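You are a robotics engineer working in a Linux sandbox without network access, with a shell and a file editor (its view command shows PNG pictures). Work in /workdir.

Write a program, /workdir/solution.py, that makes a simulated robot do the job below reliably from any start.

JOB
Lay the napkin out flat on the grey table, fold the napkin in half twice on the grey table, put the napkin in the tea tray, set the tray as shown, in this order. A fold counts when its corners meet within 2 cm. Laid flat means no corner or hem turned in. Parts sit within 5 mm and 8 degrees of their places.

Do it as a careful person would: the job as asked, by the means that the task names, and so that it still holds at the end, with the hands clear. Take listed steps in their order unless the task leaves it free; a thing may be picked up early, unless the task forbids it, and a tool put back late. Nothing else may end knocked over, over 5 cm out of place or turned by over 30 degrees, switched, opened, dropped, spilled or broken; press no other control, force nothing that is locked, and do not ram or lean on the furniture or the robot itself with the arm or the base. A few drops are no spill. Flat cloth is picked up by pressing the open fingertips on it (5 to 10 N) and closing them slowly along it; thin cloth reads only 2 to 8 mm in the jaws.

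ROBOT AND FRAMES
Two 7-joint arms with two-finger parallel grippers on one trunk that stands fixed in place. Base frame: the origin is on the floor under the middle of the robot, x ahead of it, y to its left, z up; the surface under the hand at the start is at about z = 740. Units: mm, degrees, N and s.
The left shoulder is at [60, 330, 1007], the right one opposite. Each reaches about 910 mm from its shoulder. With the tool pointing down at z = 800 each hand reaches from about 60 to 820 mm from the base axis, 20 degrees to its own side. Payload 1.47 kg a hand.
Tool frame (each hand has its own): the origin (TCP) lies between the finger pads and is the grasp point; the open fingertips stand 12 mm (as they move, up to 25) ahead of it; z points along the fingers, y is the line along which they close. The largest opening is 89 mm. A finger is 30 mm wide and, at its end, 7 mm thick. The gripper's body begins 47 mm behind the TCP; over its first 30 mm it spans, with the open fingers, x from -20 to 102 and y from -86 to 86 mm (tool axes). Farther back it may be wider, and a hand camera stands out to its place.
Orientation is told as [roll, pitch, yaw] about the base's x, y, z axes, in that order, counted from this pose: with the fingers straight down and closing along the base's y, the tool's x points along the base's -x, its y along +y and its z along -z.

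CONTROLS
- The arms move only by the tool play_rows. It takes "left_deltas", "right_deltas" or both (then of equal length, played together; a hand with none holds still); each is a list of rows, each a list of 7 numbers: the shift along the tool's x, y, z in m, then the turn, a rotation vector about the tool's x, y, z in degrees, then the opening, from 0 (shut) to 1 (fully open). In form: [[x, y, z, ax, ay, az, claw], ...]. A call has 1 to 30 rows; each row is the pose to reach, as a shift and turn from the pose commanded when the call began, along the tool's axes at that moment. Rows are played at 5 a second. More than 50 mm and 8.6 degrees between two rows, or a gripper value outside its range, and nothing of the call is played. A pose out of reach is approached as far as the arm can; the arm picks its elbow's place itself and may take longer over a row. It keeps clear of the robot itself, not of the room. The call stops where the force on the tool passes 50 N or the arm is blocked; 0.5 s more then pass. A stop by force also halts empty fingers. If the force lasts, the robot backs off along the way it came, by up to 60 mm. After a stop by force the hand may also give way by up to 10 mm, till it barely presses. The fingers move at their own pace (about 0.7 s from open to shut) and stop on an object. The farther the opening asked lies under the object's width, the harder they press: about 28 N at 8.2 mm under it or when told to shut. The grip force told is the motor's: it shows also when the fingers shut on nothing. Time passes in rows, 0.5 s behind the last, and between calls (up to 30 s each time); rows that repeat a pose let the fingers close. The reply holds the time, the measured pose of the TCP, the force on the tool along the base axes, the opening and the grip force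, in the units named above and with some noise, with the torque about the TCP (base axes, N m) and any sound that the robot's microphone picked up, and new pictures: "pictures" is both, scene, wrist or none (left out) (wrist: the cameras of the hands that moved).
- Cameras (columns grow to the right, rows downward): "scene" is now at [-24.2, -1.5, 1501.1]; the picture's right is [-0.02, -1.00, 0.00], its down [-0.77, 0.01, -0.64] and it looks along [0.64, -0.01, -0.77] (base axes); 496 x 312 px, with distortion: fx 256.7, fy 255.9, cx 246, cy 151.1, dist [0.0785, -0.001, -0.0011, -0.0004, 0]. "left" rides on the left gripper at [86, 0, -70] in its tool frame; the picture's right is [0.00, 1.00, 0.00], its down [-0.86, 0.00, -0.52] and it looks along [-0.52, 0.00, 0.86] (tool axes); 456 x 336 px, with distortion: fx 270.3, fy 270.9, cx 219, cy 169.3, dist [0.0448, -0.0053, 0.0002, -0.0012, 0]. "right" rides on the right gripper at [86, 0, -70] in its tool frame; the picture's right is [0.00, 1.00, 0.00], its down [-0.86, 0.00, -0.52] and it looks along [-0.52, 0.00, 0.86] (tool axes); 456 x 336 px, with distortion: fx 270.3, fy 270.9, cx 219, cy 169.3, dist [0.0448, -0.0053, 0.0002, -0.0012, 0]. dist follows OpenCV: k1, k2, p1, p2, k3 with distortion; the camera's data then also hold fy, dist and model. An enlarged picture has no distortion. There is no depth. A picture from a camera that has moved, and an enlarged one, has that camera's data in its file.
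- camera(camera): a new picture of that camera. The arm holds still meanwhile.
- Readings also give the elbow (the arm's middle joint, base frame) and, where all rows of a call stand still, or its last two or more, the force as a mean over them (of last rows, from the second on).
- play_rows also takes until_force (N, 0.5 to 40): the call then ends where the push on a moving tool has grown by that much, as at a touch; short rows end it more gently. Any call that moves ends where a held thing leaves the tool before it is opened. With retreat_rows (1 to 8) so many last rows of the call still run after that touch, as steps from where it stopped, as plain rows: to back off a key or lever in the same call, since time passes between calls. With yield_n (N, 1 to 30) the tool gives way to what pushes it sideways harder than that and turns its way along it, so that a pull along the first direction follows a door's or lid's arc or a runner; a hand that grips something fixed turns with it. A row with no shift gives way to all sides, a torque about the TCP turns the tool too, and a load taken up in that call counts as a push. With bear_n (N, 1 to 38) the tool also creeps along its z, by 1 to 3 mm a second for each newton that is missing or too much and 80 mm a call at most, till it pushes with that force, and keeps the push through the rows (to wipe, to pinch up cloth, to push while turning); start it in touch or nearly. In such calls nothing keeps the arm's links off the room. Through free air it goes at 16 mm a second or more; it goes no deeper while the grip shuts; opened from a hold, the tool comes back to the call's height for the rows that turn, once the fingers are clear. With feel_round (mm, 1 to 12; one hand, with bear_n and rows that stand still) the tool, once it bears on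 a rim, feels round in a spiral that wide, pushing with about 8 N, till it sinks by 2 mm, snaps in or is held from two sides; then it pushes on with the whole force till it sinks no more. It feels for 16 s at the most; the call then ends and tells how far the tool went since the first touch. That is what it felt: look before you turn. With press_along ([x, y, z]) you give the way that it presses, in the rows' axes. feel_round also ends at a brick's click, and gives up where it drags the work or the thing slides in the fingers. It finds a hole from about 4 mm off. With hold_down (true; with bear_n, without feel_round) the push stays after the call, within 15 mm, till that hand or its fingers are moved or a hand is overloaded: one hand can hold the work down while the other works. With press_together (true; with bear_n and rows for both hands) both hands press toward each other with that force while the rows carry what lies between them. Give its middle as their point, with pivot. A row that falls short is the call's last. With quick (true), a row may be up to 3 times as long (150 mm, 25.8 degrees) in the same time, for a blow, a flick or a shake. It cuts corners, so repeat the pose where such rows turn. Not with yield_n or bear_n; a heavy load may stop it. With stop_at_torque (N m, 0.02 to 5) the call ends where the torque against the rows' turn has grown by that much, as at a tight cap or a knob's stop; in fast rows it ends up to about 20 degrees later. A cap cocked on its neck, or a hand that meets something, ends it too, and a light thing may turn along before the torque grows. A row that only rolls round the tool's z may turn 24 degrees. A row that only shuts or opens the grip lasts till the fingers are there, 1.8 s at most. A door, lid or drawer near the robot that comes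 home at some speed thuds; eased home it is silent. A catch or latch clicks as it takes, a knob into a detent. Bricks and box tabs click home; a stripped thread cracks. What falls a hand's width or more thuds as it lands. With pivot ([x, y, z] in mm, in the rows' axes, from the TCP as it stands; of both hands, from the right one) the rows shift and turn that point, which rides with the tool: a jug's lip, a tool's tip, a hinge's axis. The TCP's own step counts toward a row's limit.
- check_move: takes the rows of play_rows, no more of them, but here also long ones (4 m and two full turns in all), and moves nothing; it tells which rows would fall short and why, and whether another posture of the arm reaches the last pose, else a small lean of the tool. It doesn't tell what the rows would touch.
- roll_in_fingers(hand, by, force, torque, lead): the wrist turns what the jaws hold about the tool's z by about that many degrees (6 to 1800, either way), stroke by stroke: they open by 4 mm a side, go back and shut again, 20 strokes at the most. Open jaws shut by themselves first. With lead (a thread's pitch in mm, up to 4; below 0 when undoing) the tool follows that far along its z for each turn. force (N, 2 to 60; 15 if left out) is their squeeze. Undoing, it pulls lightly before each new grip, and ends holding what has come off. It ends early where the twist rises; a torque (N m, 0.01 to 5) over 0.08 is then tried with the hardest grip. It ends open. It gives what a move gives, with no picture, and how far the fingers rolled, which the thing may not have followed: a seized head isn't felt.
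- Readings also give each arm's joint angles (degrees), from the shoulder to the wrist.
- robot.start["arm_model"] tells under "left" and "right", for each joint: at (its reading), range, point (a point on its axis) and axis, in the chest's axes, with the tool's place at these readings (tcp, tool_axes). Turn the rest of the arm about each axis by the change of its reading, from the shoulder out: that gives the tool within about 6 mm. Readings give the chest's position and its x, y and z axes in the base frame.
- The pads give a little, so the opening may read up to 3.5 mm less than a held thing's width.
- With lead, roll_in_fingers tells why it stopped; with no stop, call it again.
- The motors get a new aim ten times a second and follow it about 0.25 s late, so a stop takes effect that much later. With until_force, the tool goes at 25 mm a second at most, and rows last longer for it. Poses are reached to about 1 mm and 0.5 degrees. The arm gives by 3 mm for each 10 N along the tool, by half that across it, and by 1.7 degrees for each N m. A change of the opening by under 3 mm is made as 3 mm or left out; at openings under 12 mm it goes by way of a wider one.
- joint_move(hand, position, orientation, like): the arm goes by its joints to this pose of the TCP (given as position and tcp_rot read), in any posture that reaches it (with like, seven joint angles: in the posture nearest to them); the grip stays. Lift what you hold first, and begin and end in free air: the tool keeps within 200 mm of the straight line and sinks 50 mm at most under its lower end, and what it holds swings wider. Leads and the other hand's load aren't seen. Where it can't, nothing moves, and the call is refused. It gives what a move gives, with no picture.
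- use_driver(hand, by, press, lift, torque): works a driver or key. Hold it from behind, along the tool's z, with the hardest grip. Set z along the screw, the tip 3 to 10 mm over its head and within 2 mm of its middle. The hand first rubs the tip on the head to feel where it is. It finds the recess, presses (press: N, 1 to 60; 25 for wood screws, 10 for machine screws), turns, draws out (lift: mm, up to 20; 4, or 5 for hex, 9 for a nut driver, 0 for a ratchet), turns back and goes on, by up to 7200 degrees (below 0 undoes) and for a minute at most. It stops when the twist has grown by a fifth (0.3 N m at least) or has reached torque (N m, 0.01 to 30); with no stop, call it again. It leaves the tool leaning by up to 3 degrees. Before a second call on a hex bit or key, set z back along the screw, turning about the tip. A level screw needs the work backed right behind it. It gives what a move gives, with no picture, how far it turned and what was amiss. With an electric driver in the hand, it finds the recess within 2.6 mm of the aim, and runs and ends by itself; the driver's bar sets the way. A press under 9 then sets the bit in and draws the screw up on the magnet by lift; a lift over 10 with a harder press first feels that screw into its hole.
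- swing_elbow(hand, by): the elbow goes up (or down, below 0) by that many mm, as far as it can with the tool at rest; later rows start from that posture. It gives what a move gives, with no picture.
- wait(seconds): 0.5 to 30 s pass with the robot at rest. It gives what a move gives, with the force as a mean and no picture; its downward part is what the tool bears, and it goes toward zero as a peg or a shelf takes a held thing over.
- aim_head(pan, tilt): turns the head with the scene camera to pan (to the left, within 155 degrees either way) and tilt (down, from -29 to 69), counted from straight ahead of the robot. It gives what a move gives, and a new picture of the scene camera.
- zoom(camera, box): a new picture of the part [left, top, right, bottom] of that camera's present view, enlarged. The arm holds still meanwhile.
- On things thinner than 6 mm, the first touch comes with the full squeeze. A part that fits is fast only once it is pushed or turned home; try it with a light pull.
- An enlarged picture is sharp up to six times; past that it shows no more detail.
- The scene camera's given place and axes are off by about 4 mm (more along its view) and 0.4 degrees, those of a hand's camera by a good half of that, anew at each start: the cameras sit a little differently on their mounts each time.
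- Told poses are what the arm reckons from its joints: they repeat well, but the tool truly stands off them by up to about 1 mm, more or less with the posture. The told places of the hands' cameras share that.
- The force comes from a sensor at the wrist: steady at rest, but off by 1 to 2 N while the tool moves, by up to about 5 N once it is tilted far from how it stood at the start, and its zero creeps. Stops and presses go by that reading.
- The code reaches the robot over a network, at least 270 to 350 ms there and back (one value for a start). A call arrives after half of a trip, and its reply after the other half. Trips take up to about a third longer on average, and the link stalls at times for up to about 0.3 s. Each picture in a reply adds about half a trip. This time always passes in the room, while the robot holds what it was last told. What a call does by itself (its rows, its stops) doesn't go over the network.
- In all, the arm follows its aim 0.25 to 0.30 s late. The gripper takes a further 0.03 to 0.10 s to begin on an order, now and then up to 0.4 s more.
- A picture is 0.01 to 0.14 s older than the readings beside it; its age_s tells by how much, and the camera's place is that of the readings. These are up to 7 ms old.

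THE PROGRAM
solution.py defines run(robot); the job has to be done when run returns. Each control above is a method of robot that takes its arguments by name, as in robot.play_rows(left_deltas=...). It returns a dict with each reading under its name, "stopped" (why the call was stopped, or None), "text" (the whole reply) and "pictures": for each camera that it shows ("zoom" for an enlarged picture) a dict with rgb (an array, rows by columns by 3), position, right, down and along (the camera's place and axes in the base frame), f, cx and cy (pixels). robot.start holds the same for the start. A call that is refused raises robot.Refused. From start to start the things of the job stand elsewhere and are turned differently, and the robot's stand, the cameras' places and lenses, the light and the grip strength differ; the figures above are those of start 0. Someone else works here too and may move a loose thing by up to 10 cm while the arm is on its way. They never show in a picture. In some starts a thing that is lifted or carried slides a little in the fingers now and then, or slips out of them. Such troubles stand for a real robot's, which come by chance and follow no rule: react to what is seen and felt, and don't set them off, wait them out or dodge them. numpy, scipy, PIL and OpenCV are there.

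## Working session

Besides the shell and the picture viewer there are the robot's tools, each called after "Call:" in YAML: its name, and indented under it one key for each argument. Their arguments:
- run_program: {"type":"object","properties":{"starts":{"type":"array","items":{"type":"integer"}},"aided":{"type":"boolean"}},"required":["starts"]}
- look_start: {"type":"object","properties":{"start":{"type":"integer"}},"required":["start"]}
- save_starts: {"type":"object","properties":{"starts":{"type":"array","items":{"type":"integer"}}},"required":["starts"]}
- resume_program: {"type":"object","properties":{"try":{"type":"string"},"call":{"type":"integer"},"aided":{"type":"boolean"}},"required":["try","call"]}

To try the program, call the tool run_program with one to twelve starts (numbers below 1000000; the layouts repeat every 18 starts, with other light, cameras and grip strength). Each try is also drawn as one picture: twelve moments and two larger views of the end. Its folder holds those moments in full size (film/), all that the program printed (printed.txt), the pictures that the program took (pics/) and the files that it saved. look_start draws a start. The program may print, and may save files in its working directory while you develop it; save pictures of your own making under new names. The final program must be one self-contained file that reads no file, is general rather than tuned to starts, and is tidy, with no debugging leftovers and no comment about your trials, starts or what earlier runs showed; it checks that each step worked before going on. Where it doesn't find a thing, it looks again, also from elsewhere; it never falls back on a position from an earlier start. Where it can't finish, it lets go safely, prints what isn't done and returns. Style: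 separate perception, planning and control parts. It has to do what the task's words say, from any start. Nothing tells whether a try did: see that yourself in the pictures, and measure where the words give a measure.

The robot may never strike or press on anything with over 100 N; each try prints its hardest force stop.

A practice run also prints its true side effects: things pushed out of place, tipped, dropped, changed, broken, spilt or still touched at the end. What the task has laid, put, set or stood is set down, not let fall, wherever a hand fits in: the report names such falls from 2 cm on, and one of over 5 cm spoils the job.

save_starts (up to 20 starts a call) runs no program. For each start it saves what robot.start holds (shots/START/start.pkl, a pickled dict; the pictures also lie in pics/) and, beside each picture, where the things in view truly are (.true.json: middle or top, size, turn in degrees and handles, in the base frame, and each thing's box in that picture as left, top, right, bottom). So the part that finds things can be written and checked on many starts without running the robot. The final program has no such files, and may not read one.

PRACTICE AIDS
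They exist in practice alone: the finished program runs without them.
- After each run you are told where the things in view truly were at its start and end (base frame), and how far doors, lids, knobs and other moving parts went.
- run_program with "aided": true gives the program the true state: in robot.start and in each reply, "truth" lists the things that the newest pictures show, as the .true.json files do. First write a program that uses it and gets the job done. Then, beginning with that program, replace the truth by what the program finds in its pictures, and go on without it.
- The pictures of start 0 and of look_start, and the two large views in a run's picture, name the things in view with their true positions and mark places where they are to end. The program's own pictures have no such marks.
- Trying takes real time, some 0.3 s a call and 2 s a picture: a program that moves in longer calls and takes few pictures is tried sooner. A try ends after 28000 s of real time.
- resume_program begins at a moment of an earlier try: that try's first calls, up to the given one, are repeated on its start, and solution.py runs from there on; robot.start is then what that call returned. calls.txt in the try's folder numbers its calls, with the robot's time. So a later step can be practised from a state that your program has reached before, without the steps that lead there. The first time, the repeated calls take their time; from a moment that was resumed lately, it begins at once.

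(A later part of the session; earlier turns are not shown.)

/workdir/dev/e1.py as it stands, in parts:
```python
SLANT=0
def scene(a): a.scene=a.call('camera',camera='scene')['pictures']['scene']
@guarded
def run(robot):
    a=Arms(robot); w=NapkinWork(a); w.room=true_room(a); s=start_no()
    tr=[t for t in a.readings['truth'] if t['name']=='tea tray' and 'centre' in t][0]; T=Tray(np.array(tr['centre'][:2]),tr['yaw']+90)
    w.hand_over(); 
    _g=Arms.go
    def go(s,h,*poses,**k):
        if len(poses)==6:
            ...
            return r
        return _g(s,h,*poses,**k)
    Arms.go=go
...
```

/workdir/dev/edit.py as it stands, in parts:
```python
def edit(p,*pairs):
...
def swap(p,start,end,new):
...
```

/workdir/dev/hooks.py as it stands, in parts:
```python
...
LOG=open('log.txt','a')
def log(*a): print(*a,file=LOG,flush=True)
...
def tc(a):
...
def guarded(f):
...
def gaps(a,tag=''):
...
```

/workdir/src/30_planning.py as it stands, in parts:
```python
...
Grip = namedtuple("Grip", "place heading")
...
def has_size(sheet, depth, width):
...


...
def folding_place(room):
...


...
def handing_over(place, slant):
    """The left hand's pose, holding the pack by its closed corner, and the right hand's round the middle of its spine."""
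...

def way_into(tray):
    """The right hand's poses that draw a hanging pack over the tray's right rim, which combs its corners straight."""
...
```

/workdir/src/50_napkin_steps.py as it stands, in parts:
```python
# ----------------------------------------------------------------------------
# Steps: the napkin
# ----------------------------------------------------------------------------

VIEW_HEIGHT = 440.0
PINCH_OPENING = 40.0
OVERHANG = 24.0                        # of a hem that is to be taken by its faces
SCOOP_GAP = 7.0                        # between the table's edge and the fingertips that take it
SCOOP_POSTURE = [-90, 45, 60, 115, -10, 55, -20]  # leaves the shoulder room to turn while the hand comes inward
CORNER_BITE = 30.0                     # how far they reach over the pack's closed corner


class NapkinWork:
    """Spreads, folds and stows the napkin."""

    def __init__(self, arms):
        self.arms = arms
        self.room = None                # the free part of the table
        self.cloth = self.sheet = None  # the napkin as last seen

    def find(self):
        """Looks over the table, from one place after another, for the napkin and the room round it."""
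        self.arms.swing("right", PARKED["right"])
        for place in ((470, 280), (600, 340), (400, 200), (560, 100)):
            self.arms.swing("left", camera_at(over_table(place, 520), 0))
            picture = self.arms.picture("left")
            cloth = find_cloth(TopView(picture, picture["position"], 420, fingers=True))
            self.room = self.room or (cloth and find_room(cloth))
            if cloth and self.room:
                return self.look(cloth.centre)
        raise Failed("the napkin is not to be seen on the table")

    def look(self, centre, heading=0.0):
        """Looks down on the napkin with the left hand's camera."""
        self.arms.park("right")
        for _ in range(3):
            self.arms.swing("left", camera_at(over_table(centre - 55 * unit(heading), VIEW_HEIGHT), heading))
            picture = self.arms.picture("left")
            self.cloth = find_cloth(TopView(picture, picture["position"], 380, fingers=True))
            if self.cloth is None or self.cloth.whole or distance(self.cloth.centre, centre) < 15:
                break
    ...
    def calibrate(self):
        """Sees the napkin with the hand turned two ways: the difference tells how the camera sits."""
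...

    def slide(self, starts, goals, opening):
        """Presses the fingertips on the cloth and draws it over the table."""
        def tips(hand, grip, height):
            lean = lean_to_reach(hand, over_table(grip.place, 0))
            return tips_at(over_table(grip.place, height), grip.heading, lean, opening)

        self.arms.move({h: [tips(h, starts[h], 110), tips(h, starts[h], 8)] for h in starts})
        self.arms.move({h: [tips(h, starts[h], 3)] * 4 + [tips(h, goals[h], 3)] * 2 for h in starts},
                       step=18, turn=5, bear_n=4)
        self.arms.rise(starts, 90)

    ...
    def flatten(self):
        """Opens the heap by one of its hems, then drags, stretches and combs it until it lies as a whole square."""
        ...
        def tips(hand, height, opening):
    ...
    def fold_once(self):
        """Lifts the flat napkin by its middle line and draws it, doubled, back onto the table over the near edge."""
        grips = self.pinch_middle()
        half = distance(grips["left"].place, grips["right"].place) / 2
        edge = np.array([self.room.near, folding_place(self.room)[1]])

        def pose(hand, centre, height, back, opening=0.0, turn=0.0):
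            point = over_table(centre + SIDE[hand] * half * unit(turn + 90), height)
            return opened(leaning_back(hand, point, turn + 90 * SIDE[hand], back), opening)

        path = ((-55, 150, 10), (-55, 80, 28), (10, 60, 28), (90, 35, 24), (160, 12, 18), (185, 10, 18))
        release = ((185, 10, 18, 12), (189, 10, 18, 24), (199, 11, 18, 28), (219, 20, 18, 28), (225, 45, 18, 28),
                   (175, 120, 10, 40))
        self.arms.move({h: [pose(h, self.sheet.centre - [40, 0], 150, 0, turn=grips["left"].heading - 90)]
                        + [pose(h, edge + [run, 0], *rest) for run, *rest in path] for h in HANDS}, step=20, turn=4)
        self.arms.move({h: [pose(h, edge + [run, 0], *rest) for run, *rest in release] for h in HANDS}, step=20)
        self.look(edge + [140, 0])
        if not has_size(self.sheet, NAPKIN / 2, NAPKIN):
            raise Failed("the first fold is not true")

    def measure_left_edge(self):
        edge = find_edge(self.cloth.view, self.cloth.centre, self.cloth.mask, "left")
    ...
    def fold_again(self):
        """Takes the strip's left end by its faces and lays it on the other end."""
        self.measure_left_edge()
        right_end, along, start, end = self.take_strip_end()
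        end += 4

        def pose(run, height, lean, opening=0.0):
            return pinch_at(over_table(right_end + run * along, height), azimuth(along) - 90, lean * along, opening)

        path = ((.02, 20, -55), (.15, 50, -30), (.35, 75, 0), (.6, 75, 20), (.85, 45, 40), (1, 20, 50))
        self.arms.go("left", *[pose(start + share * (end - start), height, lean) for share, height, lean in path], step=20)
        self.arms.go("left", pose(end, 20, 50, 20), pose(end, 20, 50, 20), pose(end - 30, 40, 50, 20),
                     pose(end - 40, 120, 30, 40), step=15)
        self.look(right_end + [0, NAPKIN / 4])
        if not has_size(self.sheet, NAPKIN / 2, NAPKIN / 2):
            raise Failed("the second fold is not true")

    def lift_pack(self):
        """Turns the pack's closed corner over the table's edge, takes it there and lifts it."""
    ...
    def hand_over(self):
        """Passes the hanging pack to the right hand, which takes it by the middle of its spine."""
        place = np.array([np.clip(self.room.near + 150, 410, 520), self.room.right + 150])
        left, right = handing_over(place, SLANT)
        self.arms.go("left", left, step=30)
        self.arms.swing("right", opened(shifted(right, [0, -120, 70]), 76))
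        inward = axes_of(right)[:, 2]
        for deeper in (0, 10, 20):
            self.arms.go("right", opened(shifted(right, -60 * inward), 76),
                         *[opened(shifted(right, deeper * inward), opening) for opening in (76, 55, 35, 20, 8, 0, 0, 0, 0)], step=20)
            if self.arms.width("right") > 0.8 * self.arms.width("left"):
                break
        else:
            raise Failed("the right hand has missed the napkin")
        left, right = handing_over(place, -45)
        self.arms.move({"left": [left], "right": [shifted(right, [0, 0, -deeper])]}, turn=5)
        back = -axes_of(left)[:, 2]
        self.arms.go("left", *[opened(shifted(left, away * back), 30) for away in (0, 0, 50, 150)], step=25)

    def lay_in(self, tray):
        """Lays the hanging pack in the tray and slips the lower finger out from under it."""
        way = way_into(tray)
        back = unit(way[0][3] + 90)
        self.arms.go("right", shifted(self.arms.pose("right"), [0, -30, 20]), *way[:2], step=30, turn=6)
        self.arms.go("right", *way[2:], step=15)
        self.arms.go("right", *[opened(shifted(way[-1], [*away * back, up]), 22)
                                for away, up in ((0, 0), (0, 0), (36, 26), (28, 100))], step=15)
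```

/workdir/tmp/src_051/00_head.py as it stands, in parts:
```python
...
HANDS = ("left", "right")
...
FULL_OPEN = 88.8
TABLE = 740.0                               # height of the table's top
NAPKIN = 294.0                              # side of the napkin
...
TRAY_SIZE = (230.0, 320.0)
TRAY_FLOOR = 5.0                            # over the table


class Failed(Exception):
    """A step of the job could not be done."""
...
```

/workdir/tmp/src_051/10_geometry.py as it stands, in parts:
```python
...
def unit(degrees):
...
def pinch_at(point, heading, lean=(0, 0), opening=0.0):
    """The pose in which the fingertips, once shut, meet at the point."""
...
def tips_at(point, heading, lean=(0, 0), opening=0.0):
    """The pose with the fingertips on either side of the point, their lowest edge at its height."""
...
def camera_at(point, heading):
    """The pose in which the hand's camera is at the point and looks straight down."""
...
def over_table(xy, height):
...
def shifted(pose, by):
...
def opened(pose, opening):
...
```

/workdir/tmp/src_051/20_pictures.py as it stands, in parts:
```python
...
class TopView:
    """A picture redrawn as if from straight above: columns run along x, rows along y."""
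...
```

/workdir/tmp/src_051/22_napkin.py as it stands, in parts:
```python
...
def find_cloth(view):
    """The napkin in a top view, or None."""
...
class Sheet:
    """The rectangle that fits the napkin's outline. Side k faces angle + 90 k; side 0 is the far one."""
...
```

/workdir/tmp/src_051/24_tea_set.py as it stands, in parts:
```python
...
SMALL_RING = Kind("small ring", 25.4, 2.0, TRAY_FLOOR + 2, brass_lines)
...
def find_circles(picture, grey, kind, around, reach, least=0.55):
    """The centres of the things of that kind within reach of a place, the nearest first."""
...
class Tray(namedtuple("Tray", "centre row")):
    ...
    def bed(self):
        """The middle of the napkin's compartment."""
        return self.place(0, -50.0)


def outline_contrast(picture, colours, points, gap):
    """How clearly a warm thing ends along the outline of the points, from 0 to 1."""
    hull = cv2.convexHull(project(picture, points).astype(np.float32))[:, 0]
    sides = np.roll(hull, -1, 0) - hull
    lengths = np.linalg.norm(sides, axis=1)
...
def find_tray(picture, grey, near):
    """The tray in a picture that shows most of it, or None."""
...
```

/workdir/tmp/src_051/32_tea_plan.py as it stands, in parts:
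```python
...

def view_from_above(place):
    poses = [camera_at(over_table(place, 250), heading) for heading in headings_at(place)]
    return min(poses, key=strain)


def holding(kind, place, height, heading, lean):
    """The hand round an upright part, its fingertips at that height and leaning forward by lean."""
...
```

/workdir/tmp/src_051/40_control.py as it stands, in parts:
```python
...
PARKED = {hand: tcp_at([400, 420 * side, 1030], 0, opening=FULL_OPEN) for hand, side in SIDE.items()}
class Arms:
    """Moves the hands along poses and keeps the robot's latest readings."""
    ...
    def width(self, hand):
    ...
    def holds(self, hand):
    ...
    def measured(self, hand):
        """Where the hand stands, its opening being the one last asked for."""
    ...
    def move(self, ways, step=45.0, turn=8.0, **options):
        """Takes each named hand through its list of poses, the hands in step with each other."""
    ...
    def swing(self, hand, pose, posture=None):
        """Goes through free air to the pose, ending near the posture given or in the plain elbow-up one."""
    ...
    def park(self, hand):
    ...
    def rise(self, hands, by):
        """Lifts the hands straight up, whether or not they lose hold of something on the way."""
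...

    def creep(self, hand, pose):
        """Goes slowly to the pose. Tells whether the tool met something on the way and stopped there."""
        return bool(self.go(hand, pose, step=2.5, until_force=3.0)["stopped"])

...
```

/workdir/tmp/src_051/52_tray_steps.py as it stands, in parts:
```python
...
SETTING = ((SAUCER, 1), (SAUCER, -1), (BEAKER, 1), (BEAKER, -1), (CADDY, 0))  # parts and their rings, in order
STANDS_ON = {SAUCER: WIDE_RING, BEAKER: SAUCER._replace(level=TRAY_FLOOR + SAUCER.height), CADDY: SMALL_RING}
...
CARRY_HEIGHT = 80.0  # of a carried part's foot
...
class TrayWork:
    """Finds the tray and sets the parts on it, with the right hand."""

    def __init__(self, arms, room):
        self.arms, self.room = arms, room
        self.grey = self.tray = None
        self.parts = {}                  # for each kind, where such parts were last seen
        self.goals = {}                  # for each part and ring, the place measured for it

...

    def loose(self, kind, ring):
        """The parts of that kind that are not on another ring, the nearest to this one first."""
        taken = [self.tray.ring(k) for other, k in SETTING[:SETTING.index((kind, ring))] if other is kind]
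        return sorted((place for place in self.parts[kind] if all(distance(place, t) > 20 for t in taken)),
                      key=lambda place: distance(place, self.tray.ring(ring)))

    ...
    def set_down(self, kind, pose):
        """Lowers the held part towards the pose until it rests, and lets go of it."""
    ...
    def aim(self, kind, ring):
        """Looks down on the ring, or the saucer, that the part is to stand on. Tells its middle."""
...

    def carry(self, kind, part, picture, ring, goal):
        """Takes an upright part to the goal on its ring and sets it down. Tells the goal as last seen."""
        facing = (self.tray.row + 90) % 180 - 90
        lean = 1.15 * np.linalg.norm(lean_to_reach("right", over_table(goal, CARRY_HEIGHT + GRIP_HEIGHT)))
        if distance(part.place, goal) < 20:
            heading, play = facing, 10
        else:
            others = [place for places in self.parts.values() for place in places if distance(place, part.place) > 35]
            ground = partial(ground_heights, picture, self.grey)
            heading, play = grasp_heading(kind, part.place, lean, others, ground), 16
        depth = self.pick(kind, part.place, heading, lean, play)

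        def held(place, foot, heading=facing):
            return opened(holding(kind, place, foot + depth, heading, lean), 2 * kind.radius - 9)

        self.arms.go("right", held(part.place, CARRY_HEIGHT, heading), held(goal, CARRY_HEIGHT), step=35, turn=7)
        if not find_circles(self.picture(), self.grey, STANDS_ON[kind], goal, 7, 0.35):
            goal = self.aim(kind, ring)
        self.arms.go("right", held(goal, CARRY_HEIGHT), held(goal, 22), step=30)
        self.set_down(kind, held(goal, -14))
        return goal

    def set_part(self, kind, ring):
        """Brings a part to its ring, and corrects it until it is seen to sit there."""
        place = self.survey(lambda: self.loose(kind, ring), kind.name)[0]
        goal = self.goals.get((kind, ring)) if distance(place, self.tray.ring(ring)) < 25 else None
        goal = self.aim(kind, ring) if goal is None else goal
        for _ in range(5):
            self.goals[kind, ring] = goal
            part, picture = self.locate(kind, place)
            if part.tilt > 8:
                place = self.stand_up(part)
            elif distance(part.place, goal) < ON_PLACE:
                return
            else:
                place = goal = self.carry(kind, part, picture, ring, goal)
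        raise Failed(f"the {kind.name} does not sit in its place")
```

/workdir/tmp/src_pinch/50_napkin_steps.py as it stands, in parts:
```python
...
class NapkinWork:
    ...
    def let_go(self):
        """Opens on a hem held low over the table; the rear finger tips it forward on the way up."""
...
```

```bash
cd /workdir && python3 - <<'EOF'
exec(open('dev/edit.py').read())
edit('src/00_head.py',
("TRAY_FLOOR = 5.0                            # over the table\n","TRAY_FLOOR = 5.0                            # over the table\nTRAY_RIM = 18.0\nBED_SIZE = (218.0, 208.0)                   # of the tray's compartment for the napkin\n"))
edit('src/24_tea_set.py',
("""        return self.place(0, -50.0)
""","""        return self.place(0, -50.0)

    def beds(self, places):
        \"\"\"Whether all the places lie within that compartment.\"\"\"
        inside = abs((places - self.bed) @ np.transpose([unit(self.row), unit(self.row + 90)]))
        return (inside < np.array(BED_SIZE) / 2).all()
"""))
edit('src/40_control.py',
("""    def creep(self, hand, pose):""","""    def let_go(self, hand):
        \"\"\"Lowers what the hand holds until it rests, opens the fingers and lifts them clear.\"\"\"
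        pose = self.pose(hand)
        if self.holds(hand):
            with suppress(Slipped):
                self.creep(hand, shifted(pose, [0, 0, TABLE + 20 - pose[2]]))
        pose = opened(self.measured(hand), min(self.width(hand) + 16, FULL_OPEN))
        self.go(hand, pose, pose, pose, shifted(pose, [0, 0, max(TABLE + 150 - pose[2], 0)]), step=25)

    def creep(self, hand, pose):"""))
edit('src/50_napkin_steps.py',
("left, right = handing_over(place, SLANT)","left, right = handing_over(place, 0)"),
("""        self.cloth = self.sheet = None  # the napkin as last seen
""","""        self.cloth = self.sheet = None  # the napkin as last seen
        self.folds = 0
"""),
("""    def slide(self, starts, goals, opening):
        \"\"\"Presses the fingertips on the cloth and draws it over the table.\"\"\"
""","""    def slide(self, starts, goals, opening, level=0.0):
        \"\"\"Presses the fingertips on the cloth, which lies at that level or lower, and draws it along.\"\"\"
"""),
("return tips_at(over_table(grip.place, height), grip.heading, lean, opening)\n\n        self.arms.move({h: [tips(h, starts[h], 110)","return tips_at(over_table(grip.place, level + height), grip.heading, lean, opening)\n\n        waiting = 4 + int(level / 2)\n        self.arms.move({h: [tips(h, starts[h], 110)"),
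("[tips(h, starts[h], 3)] * 4 +","[tips(h, starts[h], 3)] * waiting +"),
("""            raise Failed("the first fold is not true")
""","""            raise Failed("the first fold is not true")
        self.folds = 1
"""),
("""            raise Failed("the second fold is not true")
""","""            raise Failed("the second fold is not true")
        self.folds = 2
"""),
("""        self.arms.go("right", shifted(self.arms.pose("right"), [0, -30, 20]), *way[:2], step=30, turn=6)
""","""        self.arms.go("right", *way[:2], step=30, turn=6)
"""),
("""    def lay_in(self, tray):""","""    def carry_over(self, tray):
        self.arms.go("right", shifted(self.arms.pose("right"), [0, -30, 20]), way_into(tray)[0], step=30, turn=6)

    def lay_in(self, tray):"""),
)
open('src/50_napkin_steps.py','a').write('''
    def settle(self, tray):
        """Looks at the pack in the tray, and slides it to the middle of its compartment if it lies on a rim."""
        for _ in range(3):
            self.arms.go("right", view_from_above(tray.bed, 330))
            view = TopView(self.arms.picture("right"), tray.bed, 260, height=TABLE + TRAY_FLOOR + 4, fingers=True)
            cloth = find_cloth(view)
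            if cloth is None or not tray.beds(cloth.centre):
                break
            if not has_size(Sheet(cloth), NAPKIN / 2, NAPKIN / 2):
                raise Failed("the napkin has come undone in the tray")
            if tray.beds(cloth.outline):
                return
            self.slide({"right": Grip(cloth.centre, 0)}, {"right": Grip(tray.bed, 0)}, 40, TRAY_RIM)
        raise Failed("the napkin does not lie in the tray")

    def put_down(self):
        """Lays what a hand still holds of the napkin on the free table, and takes both hands away."""
        for hand in ("right", "left"):
            if self.arms.holds(hand) and (hand == "left" or not self.arms.holds("left")):
                self.arms.go(hand, *[pinch_at(over_table(folding_place(self.room) + [0, run], height), 0, (0, lean))
                                     for run, height, lean in ((-90, 220, 0), (-90, 150, 0), (60, 25, -40))], step=25)
            self.arms.go(hand, *[opened(self.arms.pose(hand), 30)] * 3)
            self.arms.rise([hand], 100)
            self.arms.swing(hand, PARKED[hand])

    def fold_and_stow(self, tea):
        """Does the napkin's part of the job, going on from the folds that it is seen to have kept."""
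        self.find()
        if not self.folds or not has_size(self.sheet, NAPKIN / 2, NAPKIN / self.folds):
            self.folds = 0
            self.flatten()
            self.calibrate()
            self.fold_once()
        if self.folds == 1:
            self.fold_again()
        self.arms.park("left")
        tray = tea.find_tray()
        self.look(self.sheet.centre)
        self.lift_pack()
        self.hand_over()
        self.carry_over(tray)
        self.lay_in(tea.confirm_tray())
        self.arms.park("left")
        self.settle(tea.tray)
''')
edit('src/50_napkin_steps.py',("""        tray = tea.find_tray()
""","""        tray = tea.find_tray()
"""))
edit('src/32_tea_plan.py',
("""def view_from_above(place):
    poses = [camera_at(over_table(place, 250), heading)""","""def view_from_above(place, height=250.0):
    poses = [camera_at(over_table(place, height), heading)"""))
edit('src/52_tray_steps.py',
("""    def __init__(self, arms, room):
        self.arms, self.room = arms, room
""","""    def __init__(self, arms, room):
        self.arms, self.room = arms, room
"""),
("""    def loose(self, kind, ring):""","""    def confirm_tray(self):
        \"\"\"Tells where the tray stands now, as the hand's camera sees it from where it is.\"\"\"
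        picture = self.picture()
        if not find_circles(picture, self.grey, SMALL_RING, self.tray.ring(0), 12, 0.4):
            self.tray = find_tray(picture, self.grey, self.room.near)
        if self.tray is None:
            raise Failed("the tray is not where it was seen")
        return self.tray

    def loose(self, kind, ring):"""),
("for other, k in SETTING[:SETTING.index((kind, ring))] if other is kind]","for other, k in SETTING if other is kind and k != ring]"),
)
swap('src/52_tray_steps.py','''        def held(place, foot, heading=facing):''','''    def set_part(self, kind, ring):''','''        def held(place, heading, foot):
            return opened(holding(kind, place, foot + depth, heading, lean), 2 * kind.radius - 9)

        def put(place, heading):
            self.arms.go("right", held(place, heading, CARRY_HEIGHT), held(place, heading, 22), step=30)
            self.set_down(kind, held(place, heading, -14))

        self.arms.go("right", held(part.place, heading, CARRY_HEIGHT), held(goal, facing, CARRY_HEIGHT), step=35, turn=7)
        if not find_circles(self.picture(), self.grey, STANDS_ON[kind], goal, 7, 0.35):
            put(part.place, heading)
            raise Failed(f"the place for the {kind.name} has moved")
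        put(goal, facing)

''')
edit('src/52_tray_steps.py',
("""    def carry(self, kind, part, picture, ring, goal):
        \"\"\"Takes an upright part to the goal on its ring and sets it down. Tells the goal as last seen.\"\"\"""",
"""    def carry(self, kind, part, picture, goal):
        \"\"\"Takes an upright part to its goal and sets it down, or puts it back if the goal is no longer there.\"\"\""""),
("""                place = goal = self.carry(kind, part, picture, ring, goal)
""","""                self.carry(kind, part, picture, goal)
                place = goal
"""),
("""        goal = self.aim(kind, ring) if goal is None else goal
        for _ in range(5):
            self.goals[kind, ring] = goal
""","""        goal = self.goals[kind, ring] = self.aim(kind, ring) if goal is None else goal
        for _ in range(5):
"""))
open('src/60_job.py','w').write('''

# ----------------------------------------------------------------------------
# The job
# ----------------------------------------------------------------------------

def insist(step, recover, tries):
    """Does a step, and after a failure recovers and tries it again."""
    for left in reversed(range(tries)):
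        try:
            return step()
        except Failed as failure:
            recover()
            if not left:
                raise
            print(f"Trying again: {failure}.")


def run(robot):
    arms = Arms(robot)
    napkin = NapkinWork(arms)
    undone = "the napkin is not folded and stowed, and the tray is not set"
    try:
        insist(napkin.find, napkin.put_down, 2)
        tea = TrayWork(arms, napkin.room)
        insist(partial(napkin.fold_and_stow, tea), napkin.put_down, 3)
        undone = "the tray is not fully set"
        free_hand = partial(arms.let_go, "right")
        insist(tea.calibrate, free_hand, 3)
        for kind, ring in SETTING + SETTING[2:]:
            insist(partial(tea.set_part, kind, ring), free_hand, 4)
        print("Done: the napkin lies folded in the tray, and the tray is set.")
    except Failed as failure:
        print(f"Not done: {undone}, because {failure}.")
    for hand in HANDS:
        with suppress(Failed):
            arms.swing(hand, PARKED[hand])


''')
EOF
cat > dev/e_all.py <<'EOF'
def wrapm(cls,name,post):
    f=getattr(cls,name)
    def g(s,*a,**k):
        try: return f(s,*a,**k)
        finally: post(s)
    setattr(cls,name,g)
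def flat(s): C=tc(s.arms); log('FLAT',s.arms.n,np.round(np.linalg.norm(C-np.roll(C,-1,0),axis=1)),C[:,2]-740)
wrapm(NapkinWork,'flatten',flat)
wrapm(NapkinWork,'fold_once',lambda s:gaps(s.arms,'1'))
wrapm(NapkinWork,'fold_again',lambda s:gaps(s.arms,'2'))
wrapm(NapkinWork,'carry_over',lambda s:log('HANG',(tc(s.arms)-s.arms.pose('right')[:3]+[0,0,25]).astype(int).tolist(),s.arms.width('right')))
def st(s):
    gaps(s.arms,'3'); import shutil; shutil.copy(sorted(__import__('glob').glob('pic_*.pkl'))[-1],f'look_{s.arms.n:03d}.pkl')
wrapm(NapkinWork,'settle',st)
_init=Arms.__init__
def init(s,r):
    global ARMS; ARMS=s; _init(s,r)
Arms.__init__=init
_print=print
def print(*a,**k):
    if 'file' not in k: _print('PRINT',getattr(ARMS,'n',0),*a,file=LOG,flush=True)
    _print(*a,**k)
run=guarded(run)
EOF
cp dev/e_all.py dev/e1.py; bash dev/mk.sh; cat dev/edit.py; tail -22 src/52_tray_steps.py
```

```text
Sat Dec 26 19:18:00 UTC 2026
def edit(p,*pairs):
    p='/workdir/'+p; s=open(p).read()
    for a,b in pairs:
        assert s.count(a)==1,(p,a,s.count(a))
        s=s.replace(a,b)
    open(p,'w').write(s)
def swap(p,start,end,new):
    p='/workdir/'+p; s=open(p).read(); a=s.index(start); b=s.index(end,a+1) if end else len(s)
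    open(p,'w').write(s[:a]+new+s[b:])

        self.arms.go("right", held(part.place, heading, CARRY_HEIGHT), held(goal, facing, CARRY_HEIGHT), step=35, turn=7)
        if not find_circles(self.picture(), self.grey, STANDS_ON[kind], goal, 7, 0.35):
            put(part.place, heading)
            raise Failed(f"the place for the {kind.name} has moved")
        put(goal, facing)

    def set_part(self, kind, ring):
        """Brings a part to its ring, and corrects it until it is seen to sit there."""
        place = self.survey(lambda: self.loose(kind, ring), kind.name)[0]
        goal = self.goals.get((kind, ring)) if distance(place, self.tray.ring(ring)) < 25 else None
        goal = self.goals[kind, ring] = self.aim(kind, ring) if goal is None else goal
        for _ in range(5):
            part, picture = self.locate(kind, place)
            if part.tilt > 8:
                place = self.stand_up(part)
            elif distance(part.place, goal) < ON_PLACE:
                return
            else:
                self.carry(kind, part, picture, goal)
                place = goal
        raise Failed(f"the {kind.name} does not sit in its place")
```

```bash
cd /workdir && python3 - <<'EOF'
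exec(open('dev/edit.py').read())
edit('src/50_napkin_steps.py',
("""    def put_down(self):
        \"\"\"Lays what a hand still holds of the napkin on the free table, and takes both hands away.\"\"\"
""","""    def recover(self):
        \"\"\"Lays what a hand still holds of the napkin on the free table, and looks for the napkin anew.\"\"\"
"""),
("""            self.arms.rise([hand], 100)
            self.arms.swing(hand, PARKED[hand])
""","""            self.arms.rise([hand], max(TABLE + 200 - self.arms.pose(hand)[2], 0))
        self.find()
"""),
("""        self.find()
        if not self.folds or""","""        if not self.folds or"""))
edit('src/60_job.py',("insist(napkin.find, napkin.put_down, 2)","napkin.find()"),("napkin.put_down, 3","napkin.recover, 3"))
EOF
bash dev/mk.sh
```

```text
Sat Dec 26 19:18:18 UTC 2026
```

Call:
run_program:
  starts: [180,181,183,185,187,188,189,190,191,193,195,197]
  aided: true

```text
start 180: the program ran to its end; ended at 648 s after 286 calls; force stops 0; side effects: none; picture: runs/057_start180/film.png
truly, at the start (base frame, mm): napkin middle [649.0, 396.0, 759.0], its own corners [[604.0, 395.0, 742.0], [635.0, 484.0, 752.0], [712.0, 349.0, 785.0], [630.0, 299.0, 741.0]], 28% lying open; grey table top [750.0, -35.0, 740.0], turned 90.0 degrees; tea tray top [669.0, -277.0, 745.0], turned -94.0 degrees; tea tray middle [672.0, -228.0, 749.0], turned -94.0 degrees; red saucer middle [492.0, -37.0, 756.0], turned -118.0 degrees; green tea beaker middle [492.0, -218.0, 774.0], turned -90.0 degrees; red saucer middle [492.0, -146.0, 756.0], turned -90.0 degrees; green tea beaker middle [492.0, -286.0, 774.0], turned -90.0 degrees; copper tea caddy middle [492.0, -354.0, 779.0], turned -90.0 degrees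; cup board middle [492.0, -210.0, 744.0], turned -90.0 degrees
truly, at the end (base frame, mm): napkin middle [665.0, -268.0, 747.0], its own corners [[729.0, -345.0, 747.0], [728.0, -339.0, 746.0], [733.0, -342.0, 748.0], [727.0, -346.0, 747.0]], 27% lying open; grey table top [750.0, -35.0, 740.0], turned 90.0 degrees; tea tray top [669.0, -279.0, 745.0], turned -94.0 degrees; tea tray middle [672.0, -229.0, 749.0], turned -94.0 degrees; red saucer middle [606.0, -118.0, 752.0], turned -157.0 degrees; green tea beaker middle [750.0, -127.0, 779.0], turned -158.0 degrees; red saucer middle [751.0, -127.0, 752.0], turned -155.0 degrees; green tea beaker middle [606.0, -118.0, 779.0], turned -159.0 degrees; copper tea caddy middle [680.0, -122.0, 775.0], turned -91.0 degrees; cup board middle [492.0, -210.0, 744.0], turned -90.0 degrees
truly, parts that move: green mailer left front ear turns from 90 (shut) to 0 (open) degrees: -0 at the start, -0 to -0 on the way, -0 at the end
Done: the napkin lies folded in the tray, and the tray is set.

start 181: the program ran to its end; ended at 304 s after 121 calls; force stops 0; side effects: tt cloth is still touched; picture: runs/057_start181/film.png
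truly, at the start (base frame, mm): napkin middle [562.0, 254.0, 758.0], its own corners [[488.0, 256.0, 741.0], [553.0, 337.0, 747.0], [694.0, 296.0, 741.0], [535.0, 155.0, 741.0]], 33% lying open; grey table top [700.0, -185.0, 740.0], turned 90.0 degrees; tea tray top [642.0, -423.0, 745.0], turned -92.0 degrees; tea tray middle [644.0, -373.0, 749.0], turned -92.0 degrees; red saucer middle [444.0, -207.0, 756.0], turned -89.0 degrees; green tea beaker middle [446.0, -354.0, 774.0], turned -89.0 degrees; red saucer middle [445.0, -282.0, 756.0], turned -89.0 degrees; green tea beaker middle [447.0, -422.0, 774.0], turned -89.0 degrees; copper tea caddy middle [456.0, -545.0, 774.0], turned 178.0 degrees; cup board middle [446.0, -346.0, 744.0], turned -89.0 degrees
truly, at the end (base frame, mm): napkin middle [514.0, 71.0, 879.0], its own corners [[516.0, 72.0, 778.0], [523.0, 71.0, 785.0], [504.0, 62.0, 782.0], [513.0, 70.0, 782.0]], 9% lying open; grey table top [700.0, -185.0, 740.0], turned 90.0 degrees; tea tray top [642.0, -423.0, 745.0], turned -92.0 degrees; tea tray middle [644.0, -373.0, 749.0], turned -92.0 degrees; red saucer middle [444.0, -207.0, 756.0], turned -89.0 degrees; green tea beaker middle [446.0, -354.0, 774.0], turned -89.0 degrees; red saucer middle [445.0, -282.0, 756.0], turned -89.0 degrees; green tea beaker middle [447.0, -422.0, 774.0], turned -89.0 degrees; copper tea caddy middle [456.0, -545.0, 774.0], turned 178.0 degrees; cup board middle [446.0, -346.0, 744.0], turned -89.0 degrees; tea tray leaflet middle [892.0, -109.0, 873.0], turned -87.0 degrees
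Not done: the napkin is not folded and stowed, and the tray is not set, because the hands would meet.

start 183: the program ran to its end; ended at 422 s after 182 calls; force stops 0; side effects: none; picture: runs/057_start183/film.png
truly, at the start (base frame, mm): napkin middle [423.0, 373.0, 759.0], its own corners [[384.0, 388.0, 741.0], [456.0, 447.0, 746.0], [547.0, 358.0, 755.0], [359.0, 281.0, 741.0]], 33% lying open; grey table top [600.0, -85.0, 740.0], turned 90.0 degrees; tea tray top [528.0, -315.0, 745.0], turned -90.0 degrees; tea tray middle [528.0, -265.0, 749.0], turned -90.0 degrees; red saucer middle [530.0, -32.0, 747.0], turned -64.0 degrees; green tea beaker middle [342.0, -268.0, 774.0], turned -90.0 degrees; red saucer middle [342.0, -196.0, 756.0], turned -90.0 degrees; green tea beaker middle [360.0, -370.0, 774.0], turned 72.0 degrees; copper tea caddy middle [386.0, -475.0, 770.0], turned 126.0 degrees; cup board middle [342.0, -260.0, 744.0], turned -90.0 degrees; tea tray leaflet middle [793.0, 39.0, 873.0], turned -94.0 degrees
truly, at the end (base frame, mm): napkin middle [530.0, -296.0, 748.0], its own corners [[600.0, -367.0, 747.0], [598.0, -360.0, 746.0], [606.0, -364.0, 747.0], [601.0, -367.0, 748.0]], 26% lying open; grey table top [600.0, -85.0, 740.0], turned 90.0 degrees; tea tray top [528.0, -315.0, 745.0], turned -90.0 degrees; tea tray middle [528.0, -265.0, 749.0], turned -90.0 degrees; red saucer middle [602.0, -156.0, 752.0], turned -97.0 degrees; green tea beaker middle [341.0, -298.0, 774.0], turned -88.0 degrees; red saucer middle [457.0, -157.0, 752.0], turned -25.0 degrees; green tea beaker middle [360.0, -370.0, 774.0], turned 72.0 degrees; copper tea caddy middle [386.0, -475.0, 770.0], turned 126.0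 degrees; cup board middle [342.0, -260.0, 744.0], turned -90.0 degrees
Trying again: the saucer is not where it was seen.
Trying again: the saucer is not where it was seen.
Trying again: the saucer is not where it was seen.
Not done: the tray is not fully set, because the saucer is not where it was seen.

start 185: the program ran to its end; ended at 521 s after 235 calls; force stops 0; side effects: none; picture: runs/057_start185/film.png
truly, at the start (base frame, mm): napkin middle [630.0, 164.0, 759.0], its own corners [[588.0, 214.0, 750.0], [688.0, 228.0, 746.0], [744.0, 111.0, 741.0], [573.0, 102.0, 743.0]], 33% lying open; grey table top [750.0, -235.0, 740.0], turned 90.0 degrees; tea tray top [684.0, -475.0, 745.0], turned -91.0 degrees; tea tray middle [685.0, -425.0, 749.0], turned -91.0 degrees; red saucer middle [502.0, -143.0, 747.0], turned -31.0 degrees; green tea beaker middle [492.0, -418.0, 774.0], turned -90.0 degrees; red saucer middle [492.0, -346.0, 756.0], turned -90.0 degrees; green tea beaker middle [503.0, -503.0, 774.0], turned -147.0 degrees; copper tea caddy middle [510.0, -636.0, 770.0], turned 136.0 degrees; cup board middle [492.0, -410.0, 744.0], turned -90.0 degrees
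truly, at the end (base frame, mm): napkin middle [679.0, -466.0, 747.0], its own corners [[752.0, -536.0, 748.0], [751.0, -525.0, 746.0], [752.0, -532.0, 749.0], [748.0, -538.0, 749.0]], 26% lying open; grey table top [750.0, -235.0, 740.0], turned 90.0 degrees; tea tray top [684.0, -475.0, 745.0], turned -91.0 degrees; tea tray middle [685.0, -425.0, 749.0], turned -91.0 degrees; red saucer middle [614.0, -318.0, 752.0], turned -55.0 degrees; green tea beaker middle [757.0, -320.0, 779.0], turned -50.0 degrees; red saucer middle [759.0, -320.0, 752.0], turned -28.0 degrees; green tea beaker middle [613.0, -317.0, 779.0], turned -127.0 degrees; copper tea caddy middle [686.0, -319.0, 775.0], turned 170.0 degrees; cup board middle [492.0, -410.0, 744.0], turned -90.0 degrees
Done: the napkin lies folded in the tray, and the tray is set.

start 187: the program ran to its end; ended at 554 s after 259 calls; force stops 0; side effects: none; picture: runs/057_start187/film.png
truly, at the start (base frame, mm): napkin middle [511.0, 256.0, 761.0], its own corners [[458.0, 283.0, 741.0], [546.0, 337.0, 746.0], [605.0, 231.0, 767.0], [462.0, 174.0, 742.0]], 33% lying open; grey table top [650.0, -235.0, 740.0], turned 90.0 degrees; tea tray top [607.0, -469.0, 745.0], turned -90.0 degrees; tea tray middle [607.0, -419.0, 749.0], turned -90.0 degrees; red saucer middle [392.0, -270.0, 756.0], turned -90.0 degrees; green tea beaker middle [415.0, -419.0, 774.0], turned -19.0 degrees; red saucer middle [392.0, -346.0, 756.0], turned -90.0 degrees; green tea beaker middle [417.0, -639.0, 765.0], turned -41.0 degrees; copper tea caddy middle [469.0, -495.0, 771.0], turned 71.0 degrees; cup board middle [392.0, -410.0, 744.0], turned -90.0 degrees
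truly, at the end (base frame, mm): napkin middle [605.0, -468.0, 747.0], its own corners [[667.0, -544.0, 747.0], [665.0, -541.0, 746.0], [677.0, -538.0, 748.0], [675.0, -543.0, 747.0]], 27% lying open; grey table top [650.0, -235.0, 740.0], turned 90.0 degrees; tea tray top [607.0, -469.0, 745.0], turned -90.0 degrees; tea tray middle [607.0, -419.0, 749.0], turned -90.0 degrees; red saucer middle [535.0, -311.0, 752.0], turned -30.0 degrees; green tea beaker middle [681.0, -309.0, 779.0], turned -5.0 degrees; red saucer middle [681.0, -310.0, 752.0], turned -26.0 degrees; green tea beaker middle [536.0, -310.0, 779.0], turned 0.0 degrees; copper tea caddy middle [606.0, -310.0, 775.0], turned 43.0 degrees; cup board middle [392.0, -410.0, 744.0], turned -90.0 degrees
Done: the napkin lies folded in the tray, and the tray is set.

start 188: the program ran to its end; ended at 668 s after 296 calls; force stops 0; side effects: none; picture: runs/057_start188/film.png
truly, at the start (base frame, mm): napkin middle [606.0, 389.0, 758.0], its own corners [[557.0, 414.0, 741.0], [623.0, 482.0, 755.0], [736.0, 383.0, 741.0], [553.0, 331.0, 741.0]], 33% lying open; grey table top [800.0, -85.0, 740.0], turned 90.0 degrees; tea tray top [740.0, -330.0, 745.0], turned -95.0 degrees; tea tray middle [744.0, -280.0, 749.0], turned -95.0 degrees; red saucer middle [606.0, -27.0, 747.0], turned 66.0 degrees; green tea beaker middle [542.0, -281.0, 774.0], turned -89.0 degrees; red saucer middle [542.0, -209.0, 756.0], turned -89.0 degrees; green tea beaker middle [543.0, -349.0, 774.0], turned -89.0 degrees; copper tea caddy middle [557.0, -503.0, 762.0], turned -177.0 degrees; cup board middle [542.0, -273.0, 744.0], turned -89.0 degrees
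truly, at the end (base frame, mm): napkin middle [740.0, -322.0, 747.0], its own corners [[814.0, -391.0, 746.0], [816.0, -380.0, 746.0], [812.0, -386.0, 751.0], [815.0, -389.0, 746.0]], 27% lying open; grey table top [800.0, -85.0, 740.0], turned 90.0 degrees; tea tray top [740.0, -330.0, 745.0], turned -95.0 degrees; tea tray middle [744.0, -280.0, 749.0], turned -95.0 degrees; green tea beaker middle [826.0, -178.0, 779.0], turned -105.0 degrees; red saucer middle [679.0, -167.0, 752.0], turned -149.0 degrees; green tea beaker middle [680.0, -166.0, 779.0], turned -93.0 degrees; copper tea caddy middle [753.0, -173.0, 775.0], turned -140.0 degrees; cup board middle [542.0, -273.0, 744.0], turned -89.0 degrees
truly, parts that move: green mailer left front ear turns from 90 (shut) to 0 (open) degrees: -0 at the start, -0 to -0 on the way, -0 at the end
Trying again: the beaker is not in the fingers.
Done: the napkin lies folded in the tray, and the tray is set.

start 189: the program ran to its end; ended at 574 s after 255 calls; force stops 0; side effects: none; picture: runs/057_start189/film.png
truly, at the start (base frame, mm): napkin middle [492.0, 276.0, 756.0], its own corners [[419.0, 277.0, 741.0], [498.0, 358.0, 748.0], [640.0, 265.0, 741.0], [499.0, 182.0, 743.0]], 33% lying open; grey table top [600.0, -185.0, 740.0], turned 90.0 degrees; tea tray top [536.0, -421.0, 745.0], turned -93.0 degrees; tea tray middle [538.0, -371.0, 749.0], turned -93.0 degrees; red saucer middle [341.0, -187.0, 756.0], turned -21.0 degrees; green tea beaker middle [342.0, -368.0, 774.0], turned -90.0 degrees; red saucer middle [342.0, -296.0, 756.0], turned -90.0 degrees; green tea beaker middle [342.0, -436.0, 774.0], turned -90.0 degrees; copper tea caddy middle [391.0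, -586.0, 770.0], turned 116.0 degrees; tea tray leaflet middle [795.0, -124.0, 873.0], turned -89.0 degrees; cup board middle [342.0, -360.0, 744.0], turned -90.0 degrees
truly, at the end (base frame, mm): napkin middle [538.0, -410.0, 747.0], its own corners [[605.0, -487.0, 747.0], [603.0, -476.0, 746.0], [608.0, -482.0, 748.0], [602.0, -487.0, 748.0]], 26% lying open; grey table top [600.0, -185.0, 740.0], turned 90.0 degrees; tea tray top [536.0, -420.0, 745.0], turned -93.0 degrees; tea tray middle [538.0, -371.0, 749.0], turned -93.0 degrees; red saucer middle [469.0, -259.0, 752.0], turned -69.0 degrees; green tea beaker middle [616.0, -266.0, 779.0], turned -25.0 degrees; red saucer middle [617.0, -266.0, 752.0], turned -150.0 degrees; green tea beaker middle [469.0, -259.0, 779.0], turned -82.0 degrees; copper tea caddy middle [545.0, -263.0, 775.0], turned 150.0 degrees; cup board middle [341.0, -361.0, 744.0], turned -90.0 degrees
Trying again: what was held has slipped out.
Done: the napkin lies folded in the tray, and the tray is set.

start 190: the program ran to its end; ended at 631 s after 291 calls; force stops 0; side effects: none; picture: runs/057_start190/film.png
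truly, at the start (base frame, mm): napkin middle [531.0, 195.0, 758.0], its own corners [[509.0, 224.0, 741.0], [587.0, 261.0, 759.0], [638.0, 106.0, 741.0], [457.0, 156.0, 742.0]], 34% lying open; grey table top [650.0, -235.0, 740.0], turned 90.0 degrees; tea tray top [604.0, -490.0, 745.0], turned -90.0 degrees; tea tray middle [605.0, -440.0, 749.0], turned -90.0 degrees; red saucer middle [407.0, -214.0, 752.0], turned 100.0 degrees; green tea beaker middle [392.0, -418.0, 774.0], turned -90.0 degrees; red saucer middle [392.0, -346.0, 756.0], turned -90.0 degrees; green tea beaker middle [415.0, -486.0, 774.0], turned -94.0 degrees; copper tea caddy middle [430.0, -632.0, 770.0], turned -152.0 degrees; cup board middle [392.0, -410.0, 744.0], turned -90.0 degrees
truly, at the end (base frame, mm): napkin middle [599.0, -471.0, 747.0], its own corners [[669.0, -545.0, 747.0], [669.0, -535.0, 746.0], [668.0, -540.0, 755.0], [666.0, -542.0, 755.0]], 27% lying open; grey table top [650.0, -235.0, 740.0], turned 90.0 degrees; tea tray top [604.0, -490.0, 745.0], turned -90.0 degrees; tea tray middle [605.0, -440.0, 749.0], turned -90.0 degrees; red saucer middle [531.0, -332.0, 752.0], turned 42.0 degrees; green tea beaker middle [678.0, -332.0, 779.0], turned -28.0 degrees; red saucer middle [678.0, -333.0, 752.0], turned -27.0 degrees; green tea beaker middle [530.0, -332.0, 779.0], turned -71.0 degrees; copper tea caddy middle [606.0, -332.0, 775.0], turned -116.0 degrees; cup board middle [392.0, -410.0, 744.0], turned -90.0 degrees
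Done: the napkin lies folded in the tray, and the tray is set.

start 191: the program ran to its end; ended at 524 s after 244 calls; force stops 0; side effects: none; picture: runs/057_start191/film.png
truly, at the start (base frame, mm): napkin middle [587.0, 320.0, 757.0], its own corners [[526.0, 352.0, 740.0], [611.0, 405.0, 748.0], [722.0, 299.0, 741.0], [541.0, 239.0, 743.0]], 35% lying open; grey table top [700.0, -135.0, 740.0], turned 90.0 degrees; tea tray top [645.0, -408.0, 745.0], turned -95.0 degrees; tea tray middle [649.0, -358.0, 749.0], turned -95.0 degrees; red saucer middle [524.0, -80.0, 747.0], turned 177.0 degrees; green tea beaker middle [442.0, -318.0, 774.0], turned -90.0 degrees; red saucer middle [442.0, -246.0, 756.0], turned -90.0 degrees; green tea beaker middle [442.0, -386.0, 774.0], turned -90.0 degrees; copper tea caddy middle [442.0, -454.0, 779.0], turned -90.0 degrees; cup board middle [442.0, -310.0, 744.0], turned -90.0 degrees
truly, at the end (base frame, mm): napkin middle [641.0, -393.0, 747.0], its own corners [[704.0, -472.0, 749.0], [705.0, -463.0, 746.0], [710.0, -465.0, 749.0], [707.0, -471.0, 749.0]], 27% lying open; grey table top [700.0, -135.0, 740.0], turned 90.0 degrees; tea tray top [645.0, -408.0, 745.0], turned -95.0 degrees; tea tray middle [649.0, -358.0, 749.0], turned -95.0 degrees; red saucer middle [730.0, -256.0, 752.0], turned 144.0 degrees; green tea beaker middle [728.0, -256.0, 779.0], turned -158.0 degrees; red saucer middle [584.0, -244.0, 752.0], turned -161.0 degrees; green tea beaker middle [584.0, -244.0, 779.0], turned -27.0 degrees; copper tea caddy middle [658.0, -251.0, 775.0], turned -82.0 degrees; cup board middle [442.0, -310.0, 744.0], turned -90.0 degrees
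Done: the napkin lies folded in the tray, and the tray is set.

start 193: the program ran to its end; ended at 630 s after 287 calls; force stops 0; side effects: none; picture: runs/057_start193/film.png
truly, at the start (base frame, mm): napkin middle [653.0, 408.0, 758.0], its own corners [[547.0, 418.0, 741.0], [652.0, 494.0, 745.0], [792.0, 414.0, 741.0], [610.0, 330.0, 741.0]], 35% lying open; grey table top [750.0, -35.0, 740.0], turned 90.0 degrees; tea tray top [678.0, -306.0, 745.0], turned -97.0 degrees; tea tray middle [684.0, -256.0, 749.0], turned -97.0 degrees; red saucer middle [492.0, -70.0, 756.0], turned -90.0 degrees; green tea beaker middle [492.0, -218.0, 774.0], turned -90.0 degrees; red saucer middle [492.0, -146.0, 756.0], turned -90.0 degrees; green tea beaker middle [499.0, -433.0, 765.0], turned -7.0 degrees; copper tea caddy middle [501.0, -327.0, 779.0], turned 18.0 degrees; cup board middle [492.0, -210.0, 744.0], turned -90.0 degrees
truly, at the end (base frame, mm): napkin middle [676.0, -287.0, 747.0], its own corners [[734.0, -367.0, 747.0], [736.0, -361.0, 746.0], [741.0, -363.0, 753.0], [736.0, -367.0, 753.0]], 27% lying open; grey table top [750.0, -35.0, 740.0], turned 90.0 degrees; tea tray top [678.0, -306.0, 745.0], turned -97.0 degrees; tea tray middle [684.0, -256.0, 749.0], turned -97.0 degrees; red saucer middle [625.0, -140.0, 752.0], turned -124.0 degrees; green tea beaker middle [772.0, -160.0, 779.0], turned -132.0 degrees; red saucer middle [771.0, -159.0, 752.0], turned -160.0 degrees; green tea beaker middle [626.0, -141.0, 779.0], turned 19.0 degrees; copper tea caddy middle [698.0, -149.0, 775.0], turned 10.0 degrees; cup board middle [493.0, -210.0, 744.0], turned -90.0 degrees
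truly, parts that move: green mailer left front ear turns from 90 (shut) to 0 (open) degrees: -0 at the start, -0 to -0 on the way, -0 at the end; green mailer front wall turns from 90 (shut) to 0 (open) degrees: -0 at the start, -0 to -0 on the way, -0 at the end
Done: the napkin lies folded in the tray, and the tray is set.

start 195: the program ran to its end; ended at 541 s after 240 calls; force stops 0; side effects: none; picture: runs/057_start195/film.png
truly, at the start (base frame, mm): napkin middle [566.0, 354.0, 758.0], its own corners [[534.0, 374.0, 741.0], [585.0, 438.0, 748.0], [691.0, 336.0, 741.0], [519.0, 277.0, 741.0]], 33% lying open; grey table top [650.0, -85.0, 740.0], turned 90.0 degrees; tea tray top [597.0, -349.0, 745.0], turned -88.0 degrees; tea tray middle [596.0, -299.0, 749.0], turned -88.0 degrees; red saucer middle [406.0, -66.0, 752.0], turned 90.0 degrees; green tea beaker middle [408.0, -279.0, 774.0], turned -156.0 degrees; red saucer middle [396.0, -193.0, 756.0], turned -91.0 degrees; green tea beaker middle [416.0, -488.0, 765.0], turned 171.0 degrees; copper tea caddy middle [408.0, -416.0, 779.0], turned 85.0 degrees
truly, at the end (base frame, mm): napkin middle [596.0, -340.0, 748.0], its own corners [[670.0, -407.0, 747.0], [669.0, -404.0, 746.0], [669.0, -406.0, 758.0], [659.0, -405.0, 748.0]], 26% lying open; grey table top [650.0, -85.0, 740.0], turned 90.0 degrees; tea tray top [597.0, -349.0, 745.0], turned -88.0 degrees; tea tray middle [596.0, -299.0, 749.0], turned -88.0 degrees; red saucer middle [517.0, -194.0, 752.0], turned 11.0 degrees; green tea beaker middle [665.0, -188.0, 779.0], turned -160.0 degrees; red saucer middle [665.0, -188.0, 752.0], turned -141.0 degrees; green tea beaker middle [517.0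, -194.0, 779.0], turned -133.0 degrees; copper tea caddy middle [592.0, -191.0, 775.0], turned 103.0 degrees; cup board middle [390.0, -257.0, 744.0], turned -90.0 degrees
Done: the napkin lies folded in the tray, and the tray is set.

start 197: the program ran to its end; ended at 584 s after 244 calls; force stops 0; side effects: none; picture: runs/057_start197/film.png
truly, at the start (base frame, mm): napkin middle [499.0, 337.0, 754.0], its own corners [[442.0, 355.0, 741.0], [552.0, 410.0, 742.0], [627.0, 275.0, 741.0], [453.0, 267.0, 749.0]], 38% lying open; grey table top [600.0, -135.0, 740.0], turned 90.0 degrees; tea tray top [562.0, -386.0, 745.0], turned -89.0 degrees; tea tray middle [562.0, -336.0, 749.0], turned -89.0 degrees; red saucer middle [348.0, -123.0, 753.0], turned -103.0 degrees; green tea beaker middle [342.0, -318.0, 774.0], turned -90.0 degrees; red saucer middle [342.0, -246.0, 756.0], turned -90.0 degrees; green tea beaker middle [342.0, -386.0, 774.0], turned -90.0 degrees; copper tea caddy middle [366.0, -539.0, 762.0], turned 5.0 degrees; cup board middle [342.0, -310.0, 744.0], turned -90.0 degrees
truly, at the end (base frame, mm): napkin middle [554.0, -371.0, 747.0], its own corners [[625.0, -443.0, 747.0], [623.0, -435.0, 746.0], [628.0, -437.0, 747.0], [623.0, -444.0, 748.0]], 27% lying open; grey table top [600.0, -135.0, 740.0], turned 90.0 degrees; tea tray top [562.0, -386.0, 745.0], turned -89.0 degrees; tea tray middle [562.0, -336.0, 749.0], turned -89.0 degrees; red saucer middle [487.0, -229.0, 752.0], turned -178.0 degrees; green tea beaker middle [631.0, -228.0, 779.0], turned -172.0 degrees; red saucer middle [632.0, -227.0, 752.0], turned -26.0 degrees; green tea beaker middle [487.0, -228.0, 779.0], turned -78.0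 degrees; copper tea caddy middle [561.0, -229.0, 775.0], turned 10.0 degrees; cup board middle [342.0, -310.0, 744.0], turned -90.0 degrees
Done: the napkin lies folded in the tray, and the tray is set.
```

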